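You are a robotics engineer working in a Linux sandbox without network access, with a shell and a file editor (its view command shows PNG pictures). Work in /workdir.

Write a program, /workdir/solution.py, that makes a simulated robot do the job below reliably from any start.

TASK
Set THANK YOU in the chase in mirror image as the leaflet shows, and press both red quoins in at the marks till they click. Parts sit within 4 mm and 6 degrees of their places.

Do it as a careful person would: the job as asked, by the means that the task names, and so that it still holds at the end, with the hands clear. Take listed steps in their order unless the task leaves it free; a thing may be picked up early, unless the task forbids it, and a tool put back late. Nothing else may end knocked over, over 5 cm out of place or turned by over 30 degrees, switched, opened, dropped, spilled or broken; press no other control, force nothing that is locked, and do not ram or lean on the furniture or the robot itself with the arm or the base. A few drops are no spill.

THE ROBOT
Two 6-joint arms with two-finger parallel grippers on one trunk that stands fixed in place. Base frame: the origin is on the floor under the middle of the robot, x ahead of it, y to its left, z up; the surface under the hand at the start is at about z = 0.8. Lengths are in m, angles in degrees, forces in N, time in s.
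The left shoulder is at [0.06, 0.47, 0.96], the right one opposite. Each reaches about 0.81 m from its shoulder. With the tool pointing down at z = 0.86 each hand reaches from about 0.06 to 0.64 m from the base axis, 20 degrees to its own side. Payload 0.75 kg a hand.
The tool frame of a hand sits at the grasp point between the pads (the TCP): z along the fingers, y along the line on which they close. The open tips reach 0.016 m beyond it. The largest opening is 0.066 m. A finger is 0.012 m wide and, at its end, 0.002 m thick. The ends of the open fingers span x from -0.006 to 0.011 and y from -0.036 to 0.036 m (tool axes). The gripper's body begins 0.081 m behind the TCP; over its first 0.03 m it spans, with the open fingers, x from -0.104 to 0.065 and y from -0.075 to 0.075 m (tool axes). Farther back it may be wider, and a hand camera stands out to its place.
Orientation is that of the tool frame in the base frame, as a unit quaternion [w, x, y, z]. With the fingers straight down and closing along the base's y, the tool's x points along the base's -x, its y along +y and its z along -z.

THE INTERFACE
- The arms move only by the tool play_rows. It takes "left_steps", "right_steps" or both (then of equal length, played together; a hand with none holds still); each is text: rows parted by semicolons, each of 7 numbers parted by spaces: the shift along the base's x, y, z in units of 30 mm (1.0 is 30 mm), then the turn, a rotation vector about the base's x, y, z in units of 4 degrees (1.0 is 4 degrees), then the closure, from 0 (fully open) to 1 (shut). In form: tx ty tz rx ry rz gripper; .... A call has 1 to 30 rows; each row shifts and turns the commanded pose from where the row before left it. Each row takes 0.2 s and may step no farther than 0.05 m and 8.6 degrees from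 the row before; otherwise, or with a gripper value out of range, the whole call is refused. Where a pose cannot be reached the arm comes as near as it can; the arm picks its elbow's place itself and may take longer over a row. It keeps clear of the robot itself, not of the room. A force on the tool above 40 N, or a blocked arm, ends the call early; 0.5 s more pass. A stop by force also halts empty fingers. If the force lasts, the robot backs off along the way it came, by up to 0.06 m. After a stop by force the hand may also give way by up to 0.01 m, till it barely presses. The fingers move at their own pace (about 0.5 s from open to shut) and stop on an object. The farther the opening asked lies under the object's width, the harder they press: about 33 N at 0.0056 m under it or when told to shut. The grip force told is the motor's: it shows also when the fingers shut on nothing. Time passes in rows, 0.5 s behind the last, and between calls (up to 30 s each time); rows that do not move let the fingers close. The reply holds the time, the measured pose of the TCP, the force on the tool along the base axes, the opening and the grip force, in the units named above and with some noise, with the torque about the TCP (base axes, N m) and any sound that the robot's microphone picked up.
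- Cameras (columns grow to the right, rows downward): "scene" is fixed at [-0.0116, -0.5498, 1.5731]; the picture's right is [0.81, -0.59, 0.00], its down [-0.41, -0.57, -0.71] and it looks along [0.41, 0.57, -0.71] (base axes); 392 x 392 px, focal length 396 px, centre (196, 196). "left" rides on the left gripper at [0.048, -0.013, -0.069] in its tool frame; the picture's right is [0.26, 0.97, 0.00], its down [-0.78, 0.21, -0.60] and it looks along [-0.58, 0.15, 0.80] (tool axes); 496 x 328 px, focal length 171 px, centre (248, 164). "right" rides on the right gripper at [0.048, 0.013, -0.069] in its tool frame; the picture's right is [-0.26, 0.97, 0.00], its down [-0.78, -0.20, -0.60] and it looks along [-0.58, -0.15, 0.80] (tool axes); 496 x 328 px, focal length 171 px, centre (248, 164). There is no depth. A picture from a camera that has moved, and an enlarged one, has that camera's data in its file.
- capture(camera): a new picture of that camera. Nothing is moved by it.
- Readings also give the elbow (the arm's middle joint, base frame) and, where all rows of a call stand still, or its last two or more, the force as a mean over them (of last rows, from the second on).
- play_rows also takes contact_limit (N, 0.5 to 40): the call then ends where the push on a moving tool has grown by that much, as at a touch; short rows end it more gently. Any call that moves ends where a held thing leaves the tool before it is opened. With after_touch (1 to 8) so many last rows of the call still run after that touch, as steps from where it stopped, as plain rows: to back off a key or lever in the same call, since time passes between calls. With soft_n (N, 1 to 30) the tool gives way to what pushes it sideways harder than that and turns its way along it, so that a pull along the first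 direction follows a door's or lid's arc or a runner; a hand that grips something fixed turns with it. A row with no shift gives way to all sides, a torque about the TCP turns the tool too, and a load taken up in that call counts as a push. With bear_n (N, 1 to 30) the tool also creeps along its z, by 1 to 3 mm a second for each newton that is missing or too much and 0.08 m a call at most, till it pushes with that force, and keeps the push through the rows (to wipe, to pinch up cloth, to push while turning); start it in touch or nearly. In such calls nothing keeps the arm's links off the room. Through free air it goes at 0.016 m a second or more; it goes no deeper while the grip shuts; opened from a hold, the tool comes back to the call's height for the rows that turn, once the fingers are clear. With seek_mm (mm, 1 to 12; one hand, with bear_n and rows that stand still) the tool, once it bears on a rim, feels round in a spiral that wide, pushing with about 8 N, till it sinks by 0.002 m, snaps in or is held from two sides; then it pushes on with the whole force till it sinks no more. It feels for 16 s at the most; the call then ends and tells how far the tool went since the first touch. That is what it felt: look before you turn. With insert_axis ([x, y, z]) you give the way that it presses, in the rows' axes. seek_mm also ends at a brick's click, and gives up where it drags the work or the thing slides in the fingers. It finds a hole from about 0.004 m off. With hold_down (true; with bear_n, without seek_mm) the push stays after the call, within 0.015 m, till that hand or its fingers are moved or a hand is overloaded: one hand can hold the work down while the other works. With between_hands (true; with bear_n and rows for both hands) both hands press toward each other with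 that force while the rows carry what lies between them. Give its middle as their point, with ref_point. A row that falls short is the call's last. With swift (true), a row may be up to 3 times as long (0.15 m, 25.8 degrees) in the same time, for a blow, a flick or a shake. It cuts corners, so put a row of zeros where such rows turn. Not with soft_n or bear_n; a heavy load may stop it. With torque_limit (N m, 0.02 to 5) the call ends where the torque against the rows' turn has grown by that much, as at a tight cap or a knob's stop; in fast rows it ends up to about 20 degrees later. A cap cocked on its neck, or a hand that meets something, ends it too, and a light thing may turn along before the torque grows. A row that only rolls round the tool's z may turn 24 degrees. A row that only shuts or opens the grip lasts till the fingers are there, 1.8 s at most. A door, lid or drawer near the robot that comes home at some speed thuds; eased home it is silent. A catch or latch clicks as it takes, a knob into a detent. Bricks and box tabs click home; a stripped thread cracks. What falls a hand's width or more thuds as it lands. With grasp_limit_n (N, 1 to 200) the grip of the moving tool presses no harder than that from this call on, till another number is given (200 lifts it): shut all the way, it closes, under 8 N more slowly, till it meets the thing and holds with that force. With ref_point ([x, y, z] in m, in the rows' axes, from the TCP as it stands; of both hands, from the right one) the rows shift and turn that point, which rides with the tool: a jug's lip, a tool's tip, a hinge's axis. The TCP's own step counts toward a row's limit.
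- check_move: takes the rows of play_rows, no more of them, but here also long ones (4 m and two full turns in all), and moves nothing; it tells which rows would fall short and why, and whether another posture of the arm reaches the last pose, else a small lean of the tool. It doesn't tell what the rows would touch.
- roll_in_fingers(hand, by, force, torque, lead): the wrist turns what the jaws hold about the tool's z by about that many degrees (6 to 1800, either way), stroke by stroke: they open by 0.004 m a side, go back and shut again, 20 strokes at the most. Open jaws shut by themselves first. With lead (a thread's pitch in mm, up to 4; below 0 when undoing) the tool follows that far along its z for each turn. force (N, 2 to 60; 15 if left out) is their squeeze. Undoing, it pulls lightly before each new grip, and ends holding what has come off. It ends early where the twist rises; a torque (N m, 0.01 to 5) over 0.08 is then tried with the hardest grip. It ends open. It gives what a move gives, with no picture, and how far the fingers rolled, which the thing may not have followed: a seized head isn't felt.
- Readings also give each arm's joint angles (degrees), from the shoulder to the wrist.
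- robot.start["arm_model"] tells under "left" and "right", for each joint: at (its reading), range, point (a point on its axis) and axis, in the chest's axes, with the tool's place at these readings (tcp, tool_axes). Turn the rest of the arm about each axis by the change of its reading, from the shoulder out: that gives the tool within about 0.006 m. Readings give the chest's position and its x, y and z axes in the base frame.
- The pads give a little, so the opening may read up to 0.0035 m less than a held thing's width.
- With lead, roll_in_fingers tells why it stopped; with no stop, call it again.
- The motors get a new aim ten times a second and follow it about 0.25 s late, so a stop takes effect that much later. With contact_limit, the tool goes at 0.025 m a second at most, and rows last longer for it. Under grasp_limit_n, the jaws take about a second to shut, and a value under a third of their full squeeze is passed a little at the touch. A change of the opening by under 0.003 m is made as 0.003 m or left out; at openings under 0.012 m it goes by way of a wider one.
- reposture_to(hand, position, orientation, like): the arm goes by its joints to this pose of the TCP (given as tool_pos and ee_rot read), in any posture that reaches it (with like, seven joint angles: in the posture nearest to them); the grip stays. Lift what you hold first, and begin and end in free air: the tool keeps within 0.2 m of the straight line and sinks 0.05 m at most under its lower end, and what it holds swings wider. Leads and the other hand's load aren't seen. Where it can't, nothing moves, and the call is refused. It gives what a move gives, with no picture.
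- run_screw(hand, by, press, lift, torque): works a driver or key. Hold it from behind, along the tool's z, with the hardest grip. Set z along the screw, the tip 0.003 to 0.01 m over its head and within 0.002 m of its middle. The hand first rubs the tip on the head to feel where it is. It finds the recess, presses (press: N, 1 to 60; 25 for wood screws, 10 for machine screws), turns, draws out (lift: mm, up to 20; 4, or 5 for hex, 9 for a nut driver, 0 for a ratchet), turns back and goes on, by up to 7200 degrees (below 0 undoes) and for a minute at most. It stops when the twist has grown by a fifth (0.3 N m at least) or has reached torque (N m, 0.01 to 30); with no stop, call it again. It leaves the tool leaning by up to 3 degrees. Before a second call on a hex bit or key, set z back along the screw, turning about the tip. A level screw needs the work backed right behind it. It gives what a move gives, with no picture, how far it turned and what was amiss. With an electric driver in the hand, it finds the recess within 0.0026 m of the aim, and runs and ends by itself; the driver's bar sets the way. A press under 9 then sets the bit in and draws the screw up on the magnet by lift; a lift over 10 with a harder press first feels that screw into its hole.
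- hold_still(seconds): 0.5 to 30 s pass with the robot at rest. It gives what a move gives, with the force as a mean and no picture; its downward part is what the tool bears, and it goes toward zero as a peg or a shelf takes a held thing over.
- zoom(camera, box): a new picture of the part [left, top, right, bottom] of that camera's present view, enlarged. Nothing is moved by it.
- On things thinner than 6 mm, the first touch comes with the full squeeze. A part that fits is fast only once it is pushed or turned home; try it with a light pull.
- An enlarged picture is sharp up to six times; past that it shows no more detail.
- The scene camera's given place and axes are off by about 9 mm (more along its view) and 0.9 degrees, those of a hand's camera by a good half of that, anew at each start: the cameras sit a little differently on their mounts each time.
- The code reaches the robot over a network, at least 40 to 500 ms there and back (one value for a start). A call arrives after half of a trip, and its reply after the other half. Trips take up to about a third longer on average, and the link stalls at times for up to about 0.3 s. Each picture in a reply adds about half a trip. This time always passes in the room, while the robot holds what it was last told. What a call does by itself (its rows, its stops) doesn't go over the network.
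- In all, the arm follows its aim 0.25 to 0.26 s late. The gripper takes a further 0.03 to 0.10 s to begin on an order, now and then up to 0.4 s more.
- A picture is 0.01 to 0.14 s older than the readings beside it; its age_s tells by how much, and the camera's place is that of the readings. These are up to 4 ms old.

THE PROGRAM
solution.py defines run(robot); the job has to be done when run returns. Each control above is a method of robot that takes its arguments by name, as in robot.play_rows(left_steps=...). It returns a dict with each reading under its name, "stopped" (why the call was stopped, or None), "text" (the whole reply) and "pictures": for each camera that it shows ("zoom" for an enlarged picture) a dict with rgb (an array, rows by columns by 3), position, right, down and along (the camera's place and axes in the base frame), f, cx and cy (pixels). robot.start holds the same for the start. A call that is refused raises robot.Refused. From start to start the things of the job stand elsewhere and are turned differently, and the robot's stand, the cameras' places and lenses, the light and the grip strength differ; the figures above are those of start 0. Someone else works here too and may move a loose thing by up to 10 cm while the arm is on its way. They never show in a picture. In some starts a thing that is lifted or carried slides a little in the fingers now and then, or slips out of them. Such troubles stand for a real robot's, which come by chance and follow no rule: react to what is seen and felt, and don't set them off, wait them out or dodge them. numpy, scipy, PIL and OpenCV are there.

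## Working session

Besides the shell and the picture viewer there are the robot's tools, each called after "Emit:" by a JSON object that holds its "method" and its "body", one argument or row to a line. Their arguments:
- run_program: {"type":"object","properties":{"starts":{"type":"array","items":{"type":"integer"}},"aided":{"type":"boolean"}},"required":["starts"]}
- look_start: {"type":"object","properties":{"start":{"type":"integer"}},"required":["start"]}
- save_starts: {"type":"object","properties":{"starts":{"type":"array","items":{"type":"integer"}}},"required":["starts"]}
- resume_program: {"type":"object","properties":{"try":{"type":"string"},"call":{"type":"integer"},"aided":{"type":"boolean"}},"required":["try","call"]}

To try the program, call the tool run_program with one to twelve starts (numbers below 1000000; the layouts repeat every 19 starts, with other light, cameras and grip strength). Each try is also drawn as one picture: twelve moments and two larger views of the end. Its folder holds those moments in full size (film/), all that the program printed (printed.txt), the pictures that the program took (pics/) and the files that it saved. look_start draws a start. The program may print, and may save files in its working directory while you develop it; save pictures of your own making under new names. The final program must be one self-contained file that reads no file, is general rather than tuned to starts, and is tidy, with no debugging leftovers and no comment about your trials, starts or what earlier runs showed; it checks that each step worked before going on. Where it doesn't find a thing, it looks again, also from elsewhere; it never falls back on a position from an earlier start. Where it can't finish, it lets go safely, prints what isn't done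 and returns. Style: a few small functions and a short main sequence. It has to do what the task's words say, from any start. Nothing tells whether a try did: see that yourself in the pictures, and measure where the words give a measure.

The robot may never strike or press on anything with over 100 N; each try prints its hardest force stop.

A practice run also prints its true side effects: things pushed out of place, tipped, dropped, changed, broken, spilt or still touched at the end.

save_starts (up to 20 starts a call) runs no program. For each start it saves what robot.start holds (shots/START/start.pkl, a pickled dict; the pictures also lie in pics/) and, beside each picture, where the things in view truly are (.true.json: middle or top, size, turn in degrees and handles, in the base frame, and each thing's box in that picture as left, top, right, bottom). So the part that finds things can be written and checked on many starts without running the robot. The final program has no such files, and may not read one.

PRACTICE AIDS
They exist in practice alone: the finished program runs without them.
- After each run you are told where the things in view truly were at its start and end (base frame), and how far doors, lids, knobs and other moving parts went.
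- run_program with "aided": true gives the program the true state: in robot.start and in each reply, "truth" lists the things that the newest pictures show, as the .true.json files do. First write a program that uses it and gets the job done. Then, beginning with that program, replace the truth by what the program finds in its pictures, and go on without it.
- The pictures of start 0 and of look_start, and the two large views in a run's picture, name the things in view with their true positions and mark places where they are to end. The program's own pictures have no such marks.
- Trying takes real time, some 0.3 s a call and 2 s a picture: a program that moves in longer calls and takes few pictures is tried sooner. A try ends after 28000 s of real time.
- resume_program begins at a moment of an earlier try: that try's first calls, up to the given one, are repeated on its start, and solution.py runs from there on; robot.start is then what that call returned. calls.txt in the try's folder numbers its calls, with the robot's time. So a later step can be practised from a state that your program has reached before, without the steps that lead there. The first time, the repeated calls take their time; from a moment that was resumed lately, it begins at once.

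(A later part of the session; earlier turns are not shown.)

```bash
cd /workdir; cat src/geo.py src/shapes.py
```

```text
import collections
import copy
import functools
import itertools

import cv2
import numpy as np
from numpy.linalg import inv, norm
from scipy.optimize import linear_sum_assignment
from scipy.spatial.transform import Rotation
from scipy.special import expit

MM, DEG = 1e-3, np.pi / 180
TABLE, MAT = 0.8, 0.808
RNG = np.random.default_rng(0)


# ---------------------------------------------------------------- poses

def frame(R=np.eye(3), p=(0, 0, 0)):
    """Pose(s) from rotation matrices and positions."""
    R, p = np.asarray(R), np.asarray(p)
    M = np.zeros(np.broadcast_shapes(R.shape[:-2], p.shape[:-1]) + (4, 4))
    M[..., :3, :3], M[..., :3, 3], M[..., 3, 3] = R, p, 1
    return M


def shift(x=0, y=0, z=0):
    return frame(p=(x, y, z))


def turn(axis, angle):
    """Pose(s) turned about "x", "y" or "z"."""
    i, j = {"x": (1, 2), "y": (2, 0), "z": (0, 1)}[axis]
    M = np.tile(np.eye(4), np.shape(angle) + (1, 1))
    M[..., i, i] = M[..., j, j] = np.cos(angle)
    M[..., j, i], M[..., i, j] = np.sin(angle), -np.sin(angle)
    return M


def twist(x):
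    """Pose(s) from a shift and a rotation vector."""
    return frame(Rotation.from_rotvec(x[..., 3:]).as_matrix(), x[..., :3])


def untwist(M):
    return np.concatenate([M[..., :3, 3], Rotation.from_matrix(M[..., :3, :3]).as_rotvec()], -1)


def apply(M, points):
    return points @ np.swapaxes(M[..., :3, :3], -1, -2) + M[..., None, :3, 3]


def corners(lo, hi):
    return np.array(list(itertools.product(*zip(lo, hi))))
from geo import *  #DEVIMPORT


# ---------------------------------------------------------------- what the things look like

def arc(x, y, radius, start, end):
    return [(x + radius * np.cos(a), y + radius * np.sin(a)) for a in np.linspace(start, end, 9) * DEG]


def mirrored(half):
    return half + [(-x, y) for x, y in half[::-1]]


def rectangle(x, y, a, b):
    return [(x - a, y - b), (x + a, y - b), (x + a, y + b), (x - a, y + b)]


GLYPHS = {  # block width and the outlines on its face, in mm
    "T": (25, [mirrored([(2.7, -15.1), (2.7, 9.7), (10.5, 9.7), (10.5, 15.1)])]),
    "H": (26, [mirrored([(5.6, -2.8), (5.6, -15.1), (11.1, -15.1), (11.1, 15.1), (5.6, 15.1), (5.6, 2.8)])]),
    "A": (28, [mirrored([(5, -9.3), (6.9, -15.1), (12.2, -15.1), (3.4, 15.1)]), [(0, 6.9), (3.5, -4), (-3.5, -4)]]),
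    "N": (27, [[(-11.6, 15.1), (-6.1, 15.1), (-6.1, -5.2), (5.5, 15.1), (11.6, 15.1),
                (11.6, -15.1), (6.1, -15.1), (6.1, 5.2), (-5.5, -15.1), (-11.6, -15.1)]]),
    "K": (26, [[(11.1, 15.1), (11.1, -15.1), (5.5, -15.1), (5.5, -5.9), (2, -1.8), (-5.1, -15.1),
                (-11.1, -15.1), (-1.7, 3), (-11.1, 15.1), (-3.9, 15.1), (5.5, 3), (5.5, 15.1)]]),
    "Y": (27, [mirrored([(2.8, -15.1), (2.8, -2.4), (11.7, 15.1), (5.6, 15.1), (0.1, 4.2)])]),
    "O": (27, [arc(0, 3.55, r, 0, 180) + arc(0, -3.55, r, 180, 360) for r in (11.6, 6.1)]),
    "U": (26, [[(-11.1, 15.1)] + arc(0, -4, 11.1, 180, 360) + [(11.1, 15.1), (5.6, 15.1)]
               + arc(0, -4, 5.6, 360, 180) + [(-5.6, 15.1)]]),
    "heart": (26, [mirrored([(0.1, -11.5)] + arc(5.5, 4.05, 5.65, -37, 168))]),
}
COLOUR_BOUNDS = {  # soft planes in the logarithms of red/green, green/blue and brightness
    "wood": [(38, -3, -1.8, -5.5), (-42, 48, 1.9, -2.7), (-4, -28, 0.3, 23)],
    "ink": [(58, -56, -4, 4.3), (-26, -40, -0.5, 16.6), (-27, 44, -0.1, 3.1)],
    "red": [(23, -26, 0.9, -3.5), (-1, 44, 2.1, 4)],
    "brown": [(64, -62, -3.9, 3.8), (-45, 21, 1.1, 12.2), (16, 42, 3.8, -4.4)],
    "pale": [(68, 10, 7, -2.1), (-40, -37, -6.1, 17.2), (-46, 50, 3.6, -2.1), (25, -31, -0.2, 6.9)],
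    "blue": [(-26, 32, 2.2, 8.3), (-1, -40, -1.5, -4.3)],
    "iron": [(30, 0, 0, 4), (-30, 0, 0, 4), (0, 25, 0, 5.5), (0, -25, 0, 5.5), (0, 0, -8, 2)],
    "table": [(40, 0, 0, -1), (-20, 20, 0, 4), (0, 15, 2, -1)],
    "paper": [(-40, -40, 0, 7), (0, 0, 10, -4)],
    "mat": [(-100, 0, 0, -1), (0, 50, 0, 1)],
    "steel": [(0, 0, 0, 0.3)],
}
COLOURS = [*COLOUR_BOUNDS, "type"]  # type is wood, ink or red


class Shape:
    """A rigid thing as boxes, with points sampled on its edges and on its faces (sizes given in mm)."""

    def __init__(self, step):
        self.step, self.boxes = step, []
        self.edges = np.zeros((0, 4, 3))  # place, direction, the normals of both faces
        self.skin = np.zeros((0, 2, 3))  # place, normal
        self.colour = np.zeros(0, int)

    def edge(self, a, b, normal, other, density=1):
        a, b = np.array(a, float), np.array(b, float)
        count = int(norm(b - a) / self.step * density + 0.6)
        rows = [[(a + (b - a) * (i + 0.5) / count) * MM, (b - a) / norm(b - a), normal, other] for i in range(count)]
        self.edges = np.concatenate([self.edges, np.reshape(rows, (-1, 4, 3))])

    def face(self, lo, hi, normal, colour, step):
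        counts = np.maximum(np.round(abs(np.array(hi) - lo) / step), 1)
        grid = itertools.product(*[a + (b - a) * (np.arange(n) + 0.5) / n for a, b, n in zip(lo, hi, counts)])
        rows = np.array([[np.array(p) * MM, normal] for p in grid])
        self.skin = np.concatenate([self.skin, rows])
        self.colour = np.r_[self.colour, [COLOURS.index(colour)] * len(rows)]

    def box(self, lo, hi, colour, top=1.2):
        ends, axes = np.array([lo, hi], float), np.eye(3)
        self.boxes.append(ends * MM)
        for i, a in itertools.product(range(3), (0, 1)):
            side, j = ends.copy(), (i + 1) % 3
            side[:, i] = ends[a, i]
            self.face(*side, axes[i] * (2 * a - 1), colour, self.step * (top if i == 2 else 2))
            for b in (0, 1):
                side[:, j] = ends[b, j]
                short = norm(side[1] - side[0]) < np.ptp(ends, axis=0).max() / 5  # a stick's ends have to count
                self.edge(*side, axes[i] * (2 * a - 1), axes[j] * (2 * b - 1), 3 if short else 1)
        return self

    def hull(self):
        return np.concatenate([corners(*box) for box in self.boxes])

    def size(self):
        return np.ptp(self.hull, axis=0)

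    @property
    def stick(self):
        return self.size[0] > 5 * self.size[1]

    def middle(self):
        return (self.hull.min(0) + self.hull.max(0)) / 2

    def lever(self):
        """The shifts and turns that move the thing's outline by about one unit."""
        squares = self.edges[:, 0].var(0)
        return np.r_[1, 1, 1, 0.8 / np.sqrt(squares.sum() - squares)]

    def pattern(self, outlines, z, colour):
        """Outlines drawn on the top face."""
        up, depth = (0, 0, 1), np.full(len(self.skin), -99.0)
        for outline in outlines:
            for a, b in zip(outline, outline[1:] + outline[:1]):
                self.edge((*a, z), (*b, z), up, up)
            inside = np.array([cv2.pointPolygonTest(np.float32(outline), tuple(p / MM), True) for p in self.skin[:, 0, :2]])
            depth = np.minimum(abs(depth), abs(inside)) * np.where((depth > 0) ^ (inside > 0), 1, -1)
        top = self.skin[:, 1, 2] > 0.5
        self.colour[top & (depth > 0)], self.skin[top, 0, 2] = COLOURS.index(colour), z * MM
        plain = ~top | (abs(depth) > 0.9)
        self.skin, self.colour = self.skin[plain], self.colour[plain]
        return self


BODY, FLOOR = 20.5, 8


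def solid(length, width, height, colour, step, top=1.2):
    return Shape(step).box((-length / 2, -width / 2, 0), (length / 2, width / 2, height), colour, top)


def chase_shape():
    shape, up = Shape(7), (0, 0, 1)
    for lo, hi in [((-92, -89.5), (92, -77.5)), ((-92, 77.5), (92, 89.5)),
                   ((-92, -77.5), (-80, 77.5)), ((80, -77.5), (92, 77.5))]:
        shape.boxes.append(np.array([(*lo, 0), (*hi, 18)]) * MM)
        shape.face((*lo, 18), (*hi, 18), up, "iron", 6)
    shape.boxes.append(np.array([(-80, -77.5, 0), (80, 77.5, FLOOR)]) * MM)
    for x in (-34, 34):
        shape.face((x - 20, -85.5, 18), (x + 20, -81.5, 18), up, "iron", 2.7)
    shape.pattern([rectangle(x, -83.5, 20, 3) for x in (-34, 34)], 18, "red")
    for outline, foot, way in [(rectangle(0, 0, 92, 89.5), 0, 1), (rectangle(0, 0, 80, 77.5), FLOOR, -1)]:
        for a, b in zip(np.array(outline), np.roll(outline, -1, 0)):
            out = way * np.cross([*(b - a), 0], up) / norm(b - a)
            shape.edge((*a, 18), (*b, 18), up, up)
            shape.edge((*a, foot), (*b, foot), out, out)
            for z, normal in [(0, 4 * out), (18, -4 * out)] * (way > 0):  # the table beside the frame
                shape.face((*a, z) + 3 * out, (*b, z) + 3 * out, normal, "table", 5)
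    return shape


def leaflet_shape():
    """The lower part of the leaflet's face, with its foot along x."""
    shape, up = Shape(8), (0, 0, 1)
    shape.boxes.append(np.array([(-225, 0, -120), (225, 300, 0)]) * MM)
    shape.face((-205, 2, 0), (205, 26, 0), up, "paper", 12)
    shape.face((-205, -7, 4), (205, -7, 4), up, "table", 12)
    for a, b in [((-210, 0), (210, 0)), ((-210, 0), (-210, 90)), ((210, 0), (210, 90))]:
        shape.edge((*a, 0), (*b, 0), up, up)
    return shape


def fingers_shape():
    """The outline of the open fingers as their camera sees it, in the tool's axes."""
    shape, seen = Shape(3), (0.45, 0, -0.9)
    for side in (-1, 1):
        for ends in [((8.5, 35.3, 15), (14.3, 48.5, -14)), ((7.4, 33.2, 16), (-0.4, 33.2, 16)), ((-1.8, 33.3, 15), (-12, 36, -14))]:
            shape.edge(*np.multiply(ends, (1, side, 1)), seen, seen)
        shape.face((0, side * 34, -10), (7, side * 34, 13), seen, "iron", 3)
    shape.boxes.append(np.array([(-12, -48, -14), (14, 48, 16)]) * MM)
    return shape


SHAPES = {name: solid(width, 34, BODY, "wood", 3, 0.9).pattern(outlines, 22.5, "red" if name == "heart" else "ink")
          for name, (width, outlines) in GLYPHS.items()}
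SHAPES.update(
    side=solid(154, 13, 18, "brown", 4.5), spacer=solid(132, 10, 18, "pale", 4.5), blue=solid(132, 13, 18, "blue", 4.5),
    border=solid(132, 13, BODY, "wood", 4.5, 0.6).pattern(
        [[(x - 4.8, 0), (x, -4.8), (x + 4.8, 0), (x, 4.8)] for x in range(-60, 61, 12)], 22.3, "ink"),
    quoin=solid(50, 14.5, 15.3, "steel", 3).box((-14.7, -5.4, 15.3), (14.7, 5.4, 34.3), "red"),
    block=solid(26.5, 34, 21, "type", 3), stick=solid(132, 13, 21, "type", 4.5),
    mat=solid(206, 321, 8, "mat", 10), clutter=solid(200, 400, 75, "type", 50),
    chase=chase_shape(), leaflet=leaflet_shape(), fingers=fingers_shape())
```

```bash
cd /workdir; cat src/vision.py src/find.py; cat dev/devlog.py
```

```text
from shapes import *  #DEVIMPORT


# ---------------------------------------------------------------- matching shapes to pictures

FULL = 127  # evidence is kept in signed bytes


def ramp(x, zero, one):
    return np.clip((x - zero) / (one - zero), 0, 1)


def colour_maps(log):
    """How well each pixel fits each of COLOURS, from -1 to 1."""
    red, green, blue = np.moveaxis(log, -1, 0)
    tones = np.stack([red - green, green - blue, green - 4.5, np.ones_like(red)])
    maps = [expit(np.tensordot(np.float32(planes), tones, 1)).prod(0) for planes in COLOUR_BOUNDS.values()]
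    return np.stack(maps + [np.max(maps[:3], 0)], -1) * 2 - 1


def hidden(eye, points, boxes, margin=0.3 * MM):
    """Which points have one of the boxes between them and the eye."""
    ray = points - eye
    ray[abs(ray) < 1e-9] = 1e-9
    ends = (np.array(boxes)[:, :, None] + [[[margin]], [[-margin]]] - eye) / ray
    enter, leave = ends.min(1).max(-1), ends.max(1).min(-1)
    return ((enter < leave) & (enter < 1) & (leave > 0)).any(0)


class View:
    """A picture, its camera's pose and the evidence for edges and colours in it."""

    def __init__(self, picture, camera, free=None, balance=0):
        self.camera, self.f = camera, picture["f"]
        self.rgb = picture["rgb"]  #DEV
        self.centre = np.array([picture["cx"], picture["cy"]]) - 0.5
        self.image = cv2.GaussianBlur(np.float32(picture["rgb"]), (0, 0), 0.8) + 12
        self.log = np.log(self.image) - np.float32(balance)
        self.free = np.ones(self.log.shape[:2], np.float32) if free is None else free
        self.blurred = {}
        self.edges = self.skin = slice(None)  # which of a shape's points count

    def evidence(self, blur):
        """Per pixel: the edges' doubled angle as a vector, whether the view is free, and the colours; all times FULL."""
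        level = round(2 * np.log2(max(blur, 0.7)))
        if None not in self.blurred:
            dx, dy = (cv2.Sobel(self.log, cv2.CV_32F, *d) / 8 for d in ((1, 0), (0, 1)))
            xx, xy, yy = (dx * dx).mean(2), (dx * dy).mean(2), (dy * dy).mean(2)
            peak = cv2.dilate(xx + yy, np.ones((3, 3))) + 0.015 ** 2
            maps = np.dstack([(yy - xx) / peak, -2 * xy / peak, np.ones_like(xx), colour_maps(self.log)])
            self.blurred[None] = np.int8(np.round(FULL * maps * self.free[..., None]))
        if level not in self.blurred:
            sigma = 2 ** (level / 2)
            maps = cv2.GaussianBlur(np.float32(self.blurred[None]), (0, 0), sigma)
            maps[..., :2] *= np.hypot(1, sigma / 1.1)
            maps[..., :2] /= np.maximum(norm(maps[..., :2], axis=2, keepdims=True) / FULL, 1)
            self.blurred[level] = np.pad(np.int8(np.round(maps)), ((1, 1), (1, 1), (0, 0)))
        return self.blurred[level]

    def pixels(self, points):
        return self.f * points[..., :2] / np.maximum(points[..., 2:], MM) + self.centre

    def mask(self, points):
        """Blinds the view within the outline of points in the camera's axes."""
        cv2.fillConvexPoly(self.free, cv2.convexHull(np.int32(np.clip(self.pixels(points), -9999, 9999))), 0)

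    def project(self, poses, points):
        """Columns, rows and depths of the points for each pose."""
        K = np.array([[self.f, 0, self.centre[0]], [0, self.f, self.centre[1]], [0, 0, 1]])
        P = np.float32(K @ (inv(self.camera) @ poses)[:, :3]).reshape(-1, 4)
        u, v, depth = (P @ np.float32(np.c_[points, np.ones(len(points))].T)).reshape(len(poses), 3, -1).swapaxes(0, 1)
        depth = np.maximum(depth, np.float32(MM))
        return u / depth, v / depth, depth

    def facing(self, poses, points, normals):
        """The cosine between each normal and the way to the camera."""
        eye = np.float32(np.einsum("kij,ki->kj", poses[:, :3, :3], self.camera[:3, 3] - poses[:, :3, 3]))
        return (eye @ np.float32(normals.T) - np.float32((points * normals).sum(1))) / norm(eye, axis=1, keepdims=True)

    def score(self, shape, poses, blur, every=1):
        """For each pose: the summed evidence of edges, the edges in view, and the same for colours."""
        maps = self.evidence(blur * self.f / np.median(norm(poses[:, :3, 3] - self.camera[:3, 3], axis=1)))
        height, width, depth = maps.shape
        flat = maps.ravel()

        def index(u, v):
            return (np.int32(np.clip(v + 1.5, 0, height - 1)) * width + np.int32(np.clip(u + 1.5, 0, width - 1))) * depth

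        P, D, A, B = shape.edges[self.edges][::every].swapaxes(0, 1)
        (u, v, z), (u2, v2, _) = self.project(poses, P), self.project(poses, P + D * MM)
        du, dv, at = u2 - u, v2 - v, index(u, v)
        length = np.sqrt(du * du + dv * dv) + 1e-6
        a, b = self.facing(poses, P, A), self.facing(poses, P, B)
        weight = np.minimum(length * z / (self.f * MM), 1) * (np.maximum(a, b) > 0)
        weight *= np.where(np.minimum(a, b) > 0, np.minimum(np.minimum(a, b) * 4, 1), 1)
        along = (flat[at] * (du * du - dv * dv) + flat[at + 1] * (2 * du * dv)) / length ** 2
        (S, N), colour = shape.skin[self.skin][::every].swapaxes(0, 1), shape.colour[self.skin][::every]
        spot, area = index(*self.project(poses, S)[:2]), np.clip(self.facing(poses, S, N), 0, 1)
        return np.array([(weight * along).sum(1), (weight * flat[at + 2]).sum(1),
                         (area * flat[spot + 3 + colour]).sum(1), (area * flat[spot + 2]).sum(1)]) * (every / FULL)

    def sample(self, image, uv):
        uv = np.float32(uv)
        return cv2.remap(image, uv[..., 0], uv[..., 1], cv2.INTER_LINEAR, borderMode=cv2.BORDER_CONSTANT)

    def nearest_edges(self, uv, normal, reach):
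        """How far along each normal the picture has an edge, and how strong it is."""
        steps = np.arange(-reach - 1, reach + 1.01, 0.5)
        line = uv[:, None] + steps[:, None] * normal[:, None]
        sideways = normal[:, None, ::-1] * [1, -1]
        profile = sum(self.sample(self.image, line + k * sideways) for k in (-1.5, 0, 1.5)) + 1
        slope = norm((profile[:, 2:] - profile[:, :-2]) / profile.mean(1, keepdims=True), axis=2)
        before, here, after, steps = slope[:, :-2], slope[:, 1:-1], slope[:, 2:], steps[2:-2]
        free = self.sample(self.free, line) > 0.99
        strength = norm(np.log(profile[:, 3:-1] / profile[:, 1:-3]), axis=2) * (free[:, :-4] & free[:, 4:])
        worth = (here >= before) * (here > after) * np.minimum(strength, 0.12) * np.exp(-(steps / reach) ** 2)
        best = np.arange(len(uv)), worth.argmax(1)
        bend = np.minimum(before[best] - 2 * here[best] + after[best], -1e-6)
        return steps[best[1]] + 0.25 * ((before[best] - after[best]) / bend).clip(-1, 1), strength[best] * (worth[best] > 0)

    def matches(self, shape, pose, reach):
        """The shape's visible edge points with the picture's lines near them, as rows of linear equations."""
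        M = inv(self.camera) @ pose
        eye, (P, D, A, B) = inv(M)[:3, 3], shape.edges[self.edges].swapaxes(0, 1)
        a, b = (((eye - P) * N).sum(1) / norm(eye - P, axis=1) for N in (A, B))
        ok = (np.maximum(a, b) > 0) & (abs(np.minimum(a, b)) > 0.1) & (apply(M, P)[:, 2] > 0.02)
        ok[np.argmax(a)] = True
        P, D = P[ok], D[ok]
        seen = apply(M, P)
        uv, scale = self.pixels(seen), self.f / max(np.median(seen[:, 2]), 0.02)
        normal = (self.pixels(apply(M, P + D * MM)) - uv)[:, ::-1] * [1, -1]
        normal /= norm(normal, axis=1, keepdims=True) + 1e-9
        reach = np.clip(round(reach * scale), 2, 12)
        error, strength = self.nearest_edges(uv, normal, reach)
        slope = np.c_[normal, -(normal * (uv - self.centre)).sum(1) / self.f] * self.f / np.maximum(seen[:, 2:], MM)
        slope, noise = slope @ M[:3, :3], max(1, self.f / 300)
        return np.c_[slope, np.cross(P, slope), error, ramp(strength, 0.015, 0.05) / noise ** 2, np.full(len(P), reach / 3)]


def merit(views, shape, poses, blur, every=1):
    edge, edges, colour, skin = sum(view.score(shape, poses, blur, every) for view in views)
    return edge - 0.25 * edges + 0.5 * (colour - 0.15 * skin)


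def jiggled(shape, poses, spread, count):
    """Random poses round each of the given ones, which come first."""
    x = RNG.normal(size=(len(poses), count, 6)) * spread * (np.arange(count) > 0)[:, None]
    return poses[:, None] @ shift(*shape.middle) @ twist(x.reshape(-1, 6)).reshape(-1, count, 4, 4) @ shift(*-shape.middle)


def climb(views, shape, poses, blurs, count=40, every=3, free=1, cost=lambda poses: 0):
    """Random search from each pose, coarse to fine."""
    for blur in np.array(blurs) * MM:
        tries = jiggled(shape, poses, 0.7 * blur * shape.lever * free, count)
        flat = tries.reshape(-1, 4, 4)
        merits = np.concatenate([merit(views, shape, part, blur, every) - cost(part) for part in np.array_split(flat, len(flat) // 1000 + 1)])
        merits = merits.reshape(-1, count)
        poses = tries[np.arange(len(poses)), merits.argmax(1)]
    return poses, merits.max(1)


def refine(views, shape, pose, sigma, reaches=(2, 1.5, 1), centre=None):
    """The pose that fits the edges best, held to the first one (or centre) by sigma, and how firmly the edges fix it."""
    start, prior = pose if centre is None else centre, np.diag(np.asarray(sigma) ** -2.0)
    for reach in reaches:
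        rows = np.concatenate([view.matches(shape, pose, reach * MM) for view in views])
        J, (error, trust, scale), x = rows[:, :6], rows[:, 6:].T, np.zeros(6)
        for _ in range(5):
            weighted = J.T * trust / (1 + ((error - J @ x) / scale) ** 2) ** 2
            x = np.linalg.solve(weighted @ J + prior, weighted @ error - prior @ untwist(inv(start) @ pose))
        pose = pose @ twist(x)
    return pose, weighted @ J
from vision import *  #DEVIMPORT


# ---------------------------------------------------------------- finding loose parts

class Thing:
    """Something on the table; its readings hold a (merit, pose) for each kind that it might be."""

    def __init__(self, kind, pose, readings=None):
        self.kind, self.pose, self.readings = kind, pose, readings

    @property
    def shape(self):
        return SHAPES[self.kind]

    @property
    def middle(self):
        return middles(self.shape, self.pose)


QUARTERS = frame(Rotation.create_group("O").as_matrix())
LOW, HIGH = 0.804, 0.825  # about where parts rest: on the table or a mat, and on top of the form


def lowest(shape, poses):
    return apply(poses, shape.hull)[..., 2].min(-1)


def middles(shape, poses):
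    return apply(poses, shape.middle[None])[..., 0, :]


def seated(shape, poses, height):
    poses = poses.copy()
    poses[..., 2, 3] += height - lowest(shape, poses)
    return poses


def distinct(shape, poses, merits, count, apart):
    """The best poses that stand apart from each other."""
    order, places, kept = np.argsort(-merits)[:2000], middles(shape, poses), []
    while len(order) and len(kept) < count:
        kept.append(order[0])
        order = order[norm(((places[order] - places[order[0]]) @ poses[order[0], :3, :3]) / apart, axis=1) > 1]
    return poses[kept]


def oddness(shape, poses, level):
    """The price of poses in which a part leans, floats, is sunk below the level or stands on its face."""
    afloat = np.maximum(abs(lowest(shape, poses) - level) / MM - 6, 0)
    leaning = np.minimum((1 - abs(poses[:, 2, :3]).max(1)) / 0.004, 1)
    return 3 * afloat ** 2 + 8 * leaning + 20 * (poses[:, 2, 2] < -0.4)


def levelled(shape, poses):
    """The poses turned about the part's middle to lie flat on their lowest face."""
    R = poses[:, :3, :3]
    axis = R[np.arange(len(R)), :, abs(R[:, 2]).argmax(1)]
    spin = np.cross(axis * np.sign(axis[:, 2:]), (0, 0, 1))
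    spin *= (np.arccos(abs(axis[:, 2]).clip(0, 1)) / (norm(spin, axis=1) + 1e-9))[:, None]
    return frame(Rotation.from_rotvec(spin).as_matrix() @ R, middles(shape, poses)) @ shift(*-shape.middle)


def hunt(views, shape, poses, count, level):
    """Whittles many guesses down to the best few, improving them on the way."""
    for blur, every, tries, keep in [(2.8, 5, 1, 60), (2.8, 5, 12, 20), (2, 4, 20, 8), (2, 3, 30, 4), (1.4, 2, 40, 2), (1, 2, 40, 1)]:
        poses, merits = climb(views, shape, poses, [blur], tries, every, cost=lambda poses: oddness(shape, poses, level))
        poses, merits = poses[np.argsort(-merits)], -np.sort(-merits)
        cells, seen = np.round(middles(shape, poses[:20000])[:, :2] / 0.02), collections.Counter()
        ranks = np.array([seen.update([cell]) or seen[cell] for cell in map(tuple, cells)])
        poses = poses[np.flatnonzero(ranks <= keep * (1 if count > 2 else 99))[:keep * count]]
    return np.array([refine(views, shape, pose, 3 * MM * shape.lever)[0] for pose in poses])


def resting(shape, spots, count, level):
    """Random poses of a part that stands, lies or leans over one of the spots."""
    rests = QUARTERS[(abs(QUARTERS[:, 2, :3]) @ shape.size < 0.04) & (QUARTERS[:, 2, 2] > -0.5)]
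    odds = 1 + 3 * rests[:, 2, 2].round()
    poses = turn("z", RNG.uniform(0, 2 * np.pi, count)) @ RNG.choice(rests, count, p=odds / odds.sum()) @ shift(*-shape.middle)
    poses = jiggled(shape, poses, RNG.uniform(0, 3 * MM, (count, 1, 1)) * shape.lever * (RNG.random((count, 1, 1)) < 0.6), 2)[:, 1]
    poses[:, :2, 3] += RNG.choice(spots, count) + RNG.uniform(-2 * MM, 2 * MM, (count, 2))
    return seated(shape, poses, level + RNG.uniform(-4 * MM, 5 * MM, count))


def colour_share(views, colour, points):
    """In what share of the views each point shows that colour."""
    shown, seen = sum(view.sample(view.evidence(3)[1:-1, 1:-1, [3 + COLOURS.index(colour), 2]] / FULL,
                                  view.pixels(apply(inv(view.camera), points))[None])[0] for view in views).T
    return (shown + seen) / (2 * seen + 0.6)


def support(views, shape, pose, blur=MM):
    """Which share of the shape's edges in view the pictures show, how well the colours fit, and the edges in view."""
    edge, edges, colour, skin = sum(view.score(shape, pose[None], blur) for view in views)[:, 0]
    return edge / (edges + 5), colour / (skin + 5), edges


def seeing(views, shape, pose):
    return [view for view in views if view.score(shape, pose[None], 2 * MM, 3)[1, 0] > 5] or views


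def likes(kind):
    """The kinds that a part of this kind might be taken for."""
    return list(GLYPHS) if kind in GLYPHS else [kind]


def lengthwise(views, shape, pose, toll=0):
    """A stick's pose slid along it to where it fits best, which its long edges leave open."""
    steps = np.arange(-60, 61) * shape.stick
    poses = pose @ frame(p=np.outer(steps, (MM, 0, 0)))
    return poses[np.argmax(merit(views, shape, poses, MM) - toll * (abs(steps) > 2))]


def reread(views, kinds, shape, pose):
    """A found thing read as each of the kinds, with any of its faces up."""
    views, readings = seeing(views, shape, pose), {}
    sites = np.r_[pose[None], levelled(shape, pose[None])]
    if shape.stick:
        sites = (sites[:, None] @ frame(p=np.outer(range(-12, 13, 6), (MM, 0, 0)))).reshape(-1, 4, 4)
    for kind in kinds:
        new = SHAPES[kind]
        cost = functools.partial(oddness, new, level=LOW if lowest(shape, pose) < (LOW + HIGH) / 2 else HIGH)
        poses = (sites[:, None] @ shift(*shape.middle) @ QUARTERS @ shift(*-new.middle)).reshape(-1, 4, 4)
        poses = poses[np.argsort(cost(poses) - merit(views, new, poses, 2.8 * MM, 2))[:max(12, 60 // len(kinds))]]
        poses, merits = climb(views, new, poses, (2, 2, 1.4), 20, 2, cost=cost)
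        poses = climb(views, new, poses[np.argsort(-merits)[:max(2, 8 // len(kinds))]], (1.4, 1, 1), 50, 1, cost=cost)[0]
        poses = np.array([refine(views, new, lengthwise(views, new, pose), 3 * MM * new.lever)[0] for pose in poses])
        merits = merit(views, new, poses, MM) - cost(poses)
        readings[kind] = merits.max(), poses[merits.argmax()]
    kind = max(readings, key=lambda kind: readings[kind][0])
    return Thing(kind, readings[kind][1], readings)


def unhidden(view, thing, others):
    """The view, blind to the points of the thing that are hidden in it."""
    view, shape = copy.copy(view), thing.shape
    points = apply(thing.pose, np.r_[shape.edges[:, 0], shape.skin[:, 0]])
    covered = [hidden((inv(t.pose) @ view.camera)[:3, 3], apply(inv(t.pose), points), t.shape.boxes) for t in [thing, *others]]
    edges, skin = np.split(~np.any(covered, 0), [len(shape.edges)])
    if edges.any() and skin.any():
        view.edges, view.skin = edges, skin
    return view


def fit_near(views, thing, others, sigma):
    """The pose within about sigma of the thing's that fits best, with its merit and support."""
    def cost(poses):
        return ((untwist(inv(thing.pose) @ poses) / sigma) ** 2).sum(1)

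    views, shape = [unhidden(view, thing, others) for view in views], thing.shape
    poses = jiggled(shape, thing.pose[None], sigma, 600)[0]
    poses = poses[np.argsort(cost(poses) - merit(views, shape, poses, 2 * MM, 2))[:5]]
    poses = np.r_[thing.pose[None], climb(views, shape, poses, (2, 1.4, 1), 30, 2, np.minimum(sigma / shape.lever / (3 * MM), 1), cost)[0]]
    poses = np.array([refine(views, shape, pose, sigma, centre=thing.pose)[0] for pose in poses])
    merits = merit(views, shape, poses, 0.7 * MM) - cost(poses)
    return poses[merits.argmax()], merits.max(), support(views, shape, poses[merits.argmax()])[0]


def track(views, thing, others, sigma, mishaps=(), toll=15):
    """Follows a thing from its known pose. Gives the new pose, its support, and whether it has
    jumped: by far more than sigma, or by one of the mishaps (moves in its own axes)."""
    guesses = [(np.eye(4), sigma), (np.eye(4), 5 * sigma)] + [(mishap, 2 * sigma) for mishap in mishaps]
    fits = [fit_near(views, Thing(thing.kind, thing.pose @ move), others, spread) for move, spread in guesses]
    best = np.argmax([merit - toll * (i > 0) for i, (_, merit, _) in enumerate(fits)])
    found = Thing(thing.kind, fits[best][0])
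    slid = lengthwise([unhidden(view, found, others) for view in views], thing.shape, found.pose, toll / 2)
    if norm(slid - found.pose) > 2.5 * MM:
        fits, best = fits + [fit_near(views, Thing(thing.kind, slid), others, sigma)], len(fits)
    note("track", thing.kind, (untwist(inv(thing.pose) @ fits[best][0]) / np.repeat([MM, DEG], 3)).round(1), fits[best][2], "gain", np.round([fit[1] - fits[0][1] for fit in fits[1:]]), f"JUMP{best}" * int(best > 0))  #DEV
    record("track", kind=thing.kind, before=thing.pose, pose=fits[best][0], fits=fits, sigma=sigma, cameras=[view.camera for view in views], others=[(t.kind, t.pose) for t in others], support=[fits[best][2]])  #DEV
    return fits[best][0], fits[best][2], best > 0


def distances(points, boxes):
    """From each point to the nearest box; below zero inside."""
    nearest = np.inf
    for lo, hi in boxes:
        out = np.maximum(lo - points, points - hi)
        nearest = np.minimum(nearest, norm(out.clip(0), axis=-1) + out.max(-1).clip(None, 0))
    return nearest


def overlap(thing, other):
    core = (thing.shape.skin[:, 0] + thing.shape.middle) / 2
    return (distances(apply(inv(other.pose) @ thing.pose, np.r_[core, thing.shape.skin[:, 0]]), other.shape.boxes) < -MM).mean() > 0.04


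def assign(things, wanted):
    """Gives out the wanted kinds among the things so that their readings fit best."""
    merits = np.array([[max(thing.readings.get(kind, [0])[0], 0) for kind in wanted] for thing in things]).reshape(-1, len(wanted))
    chosen = [(things[i], wanted[j]) for i, j in zip(*linear_sum_assignment(-merits)) if merits[i, j] > 0]
    for thing, kind in chosen:
        thing.kind, thing.pose = kind, thing.readings[kind][1]
    return [thing for thing, _ in chosen]


def find_parts(views, wanted, lo, hi, known, level):
    """Parts like the wanted kinds that the views show between lo and hi, beside the known things."""
    grid = np.mgrid[lo[0]:hi[0]:4 * MM, lo[1]:hi[1]:4 * MM, :1].reshape(3, -1).T + (0, 0, level + 14 * MM)
    for thing in known:
        grid = grid[distances(apply(inv(thing.pose), grid), thing.shape.boxes) > 3 * MM]
    things, families = [], collections.defaultdict(list)
    for kind in wanted:
        families["block" if kind in GLYPHS else "stick" if kind == "border" else kind].append(kind)
    for family, kinds in families.items():
        shape, count = SHAPES[family], int(1.4 * len(kinds) + 3)
        shares = colour_share(views, "red" if family == "quoin" else COLOURS[shape.colour[0]], grid)
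        spots = grid[np.argsort(-shares)[:400 + 110 * len(kinds)], :2]
        poses = hunt(views, shape, resting(shape, spots, 60000, level), 3 * count, level)
        merits = merit(views, shape, poses, MM) - oddness(shape, poses, level)
        things += [reread(views, likes(kinds[0]), shape, pose) for pose in distinct(shape, poses, merits, count, shape.size * 0.4)]
    found = []
    for thing in sorted(things, key=lambda thing: -thing.readings[thing.kind][0]):
        edges, colours, _ = support(views, thing.shape, thing.pose)
        if edges > 0.28 and colours > -0.1 and not any(overlap(thing, other) for other in known + found):
            found.append(thing)
    return found
import pickle,time,traceback,base64,zlib
np.set_printoptions(precision=4,suppress=True,linewidth=200)
_T0=time.time();_LOG=None;_TXT=None;_N=[0];_CALLS=[0];_PART=[0]
def record(tag,**kw):
    global _LOG
    if _LOG is None or _LOG.tell()>3e7: _LOG=open('log%s.pkl'%(_PART[0] or ''),'wb');_PART[0]+=1
    def pack(v):
        if isinstance(v,dict) and 'rgb' in v and not isinstance(v['rgb'],bytes): return dict(v,rgb=cv2.imencode('.png',np.asarray(v['rgb'],'u1'))[1].tobytes())
        if isinstance(v,(list,tuple)): return [pack(a) for a in v]
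        return v
    pickle.dump(dict(tag=tag,t=time.time()-_T0,call=_CALLS[0],**{k:pack(v) for k,v in kw.items()}),_LOG);_LOG.flush();_N[0]+=1
def note(*a):
    global _TXT
    if _TXT is None: _TXT=open('notes.txt','w')
    f=lambda v:'%.3f'%v if isinstance(v,(float,np.floating)) else '('+' '.join(f(x) for x in v)+')' if isinstance(v,(tuple,list)) else str(v)
    _TXT.write('%5.0f #%d '%(time.time()-_T0,_N[0])+' '.join(f(v) for v in a)+'\n');_TXT.flush()
class Counted:
    def __init__(s,robot): s._r=robot
    def __getattr__(s,n):
        v=getattr(s._r,n)
        if n in('start','Refused'): return v
        def f(**k): _CALLS[0]+=1;return v(**k)
        return f
def snapshot(room):
    T=lambda t:t and {k:v for k,v in vars(t).items() if k!='readings'}
    S=dict(call=_CALLS[0],arms=[{k:v for k,v in vars(a).items() if k not in('robot','reply','held')} for a in room.arms],busy=[a.name for a in room.busy],
           room={k:[T(t) for t in v] if isinstance(v,list) else T(v) for k,v in vars(room).items() if k in 'chase leaflet clutter mats loose placed lost'.split()})
    record('state',S=pickle.dumps(S));note('state at call',_CALLS[0])
def restore(robot,text):
    S=pickle.loads(zlib.decompress(base64.b64decode(text)));room=Room.__new__(Room);room.arms=[];room.astray=False;room.unchecked=None;room.detours=0;_CALLS[0]=S['call']
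    def T(d):
        if d: t=Thing(d['kind'],d['pose']);vars(t).update(d);return t
    for d in S['arms']: a=Arm.__new__(Arm);vars(a).update(d,robot=robot,held=None);room.arms.append(a)
    vars(room).update({k:[T(t) for t in v] if isinstance(v,list) else T(v) for k,v in S['room'].items()},busy={a for a in room.arms if a.name in S['busy']})
    return room
def heard(r):
    odd=[l for l in r['text'].split('\n') if l and (not l.startswith(('right','chest','left','time','stops so far')) or 'out of reach' in l) and 'picture' not in l and l!='taken' and 'of its own' not in l]
    if odd: note('HEARD',odd)
```

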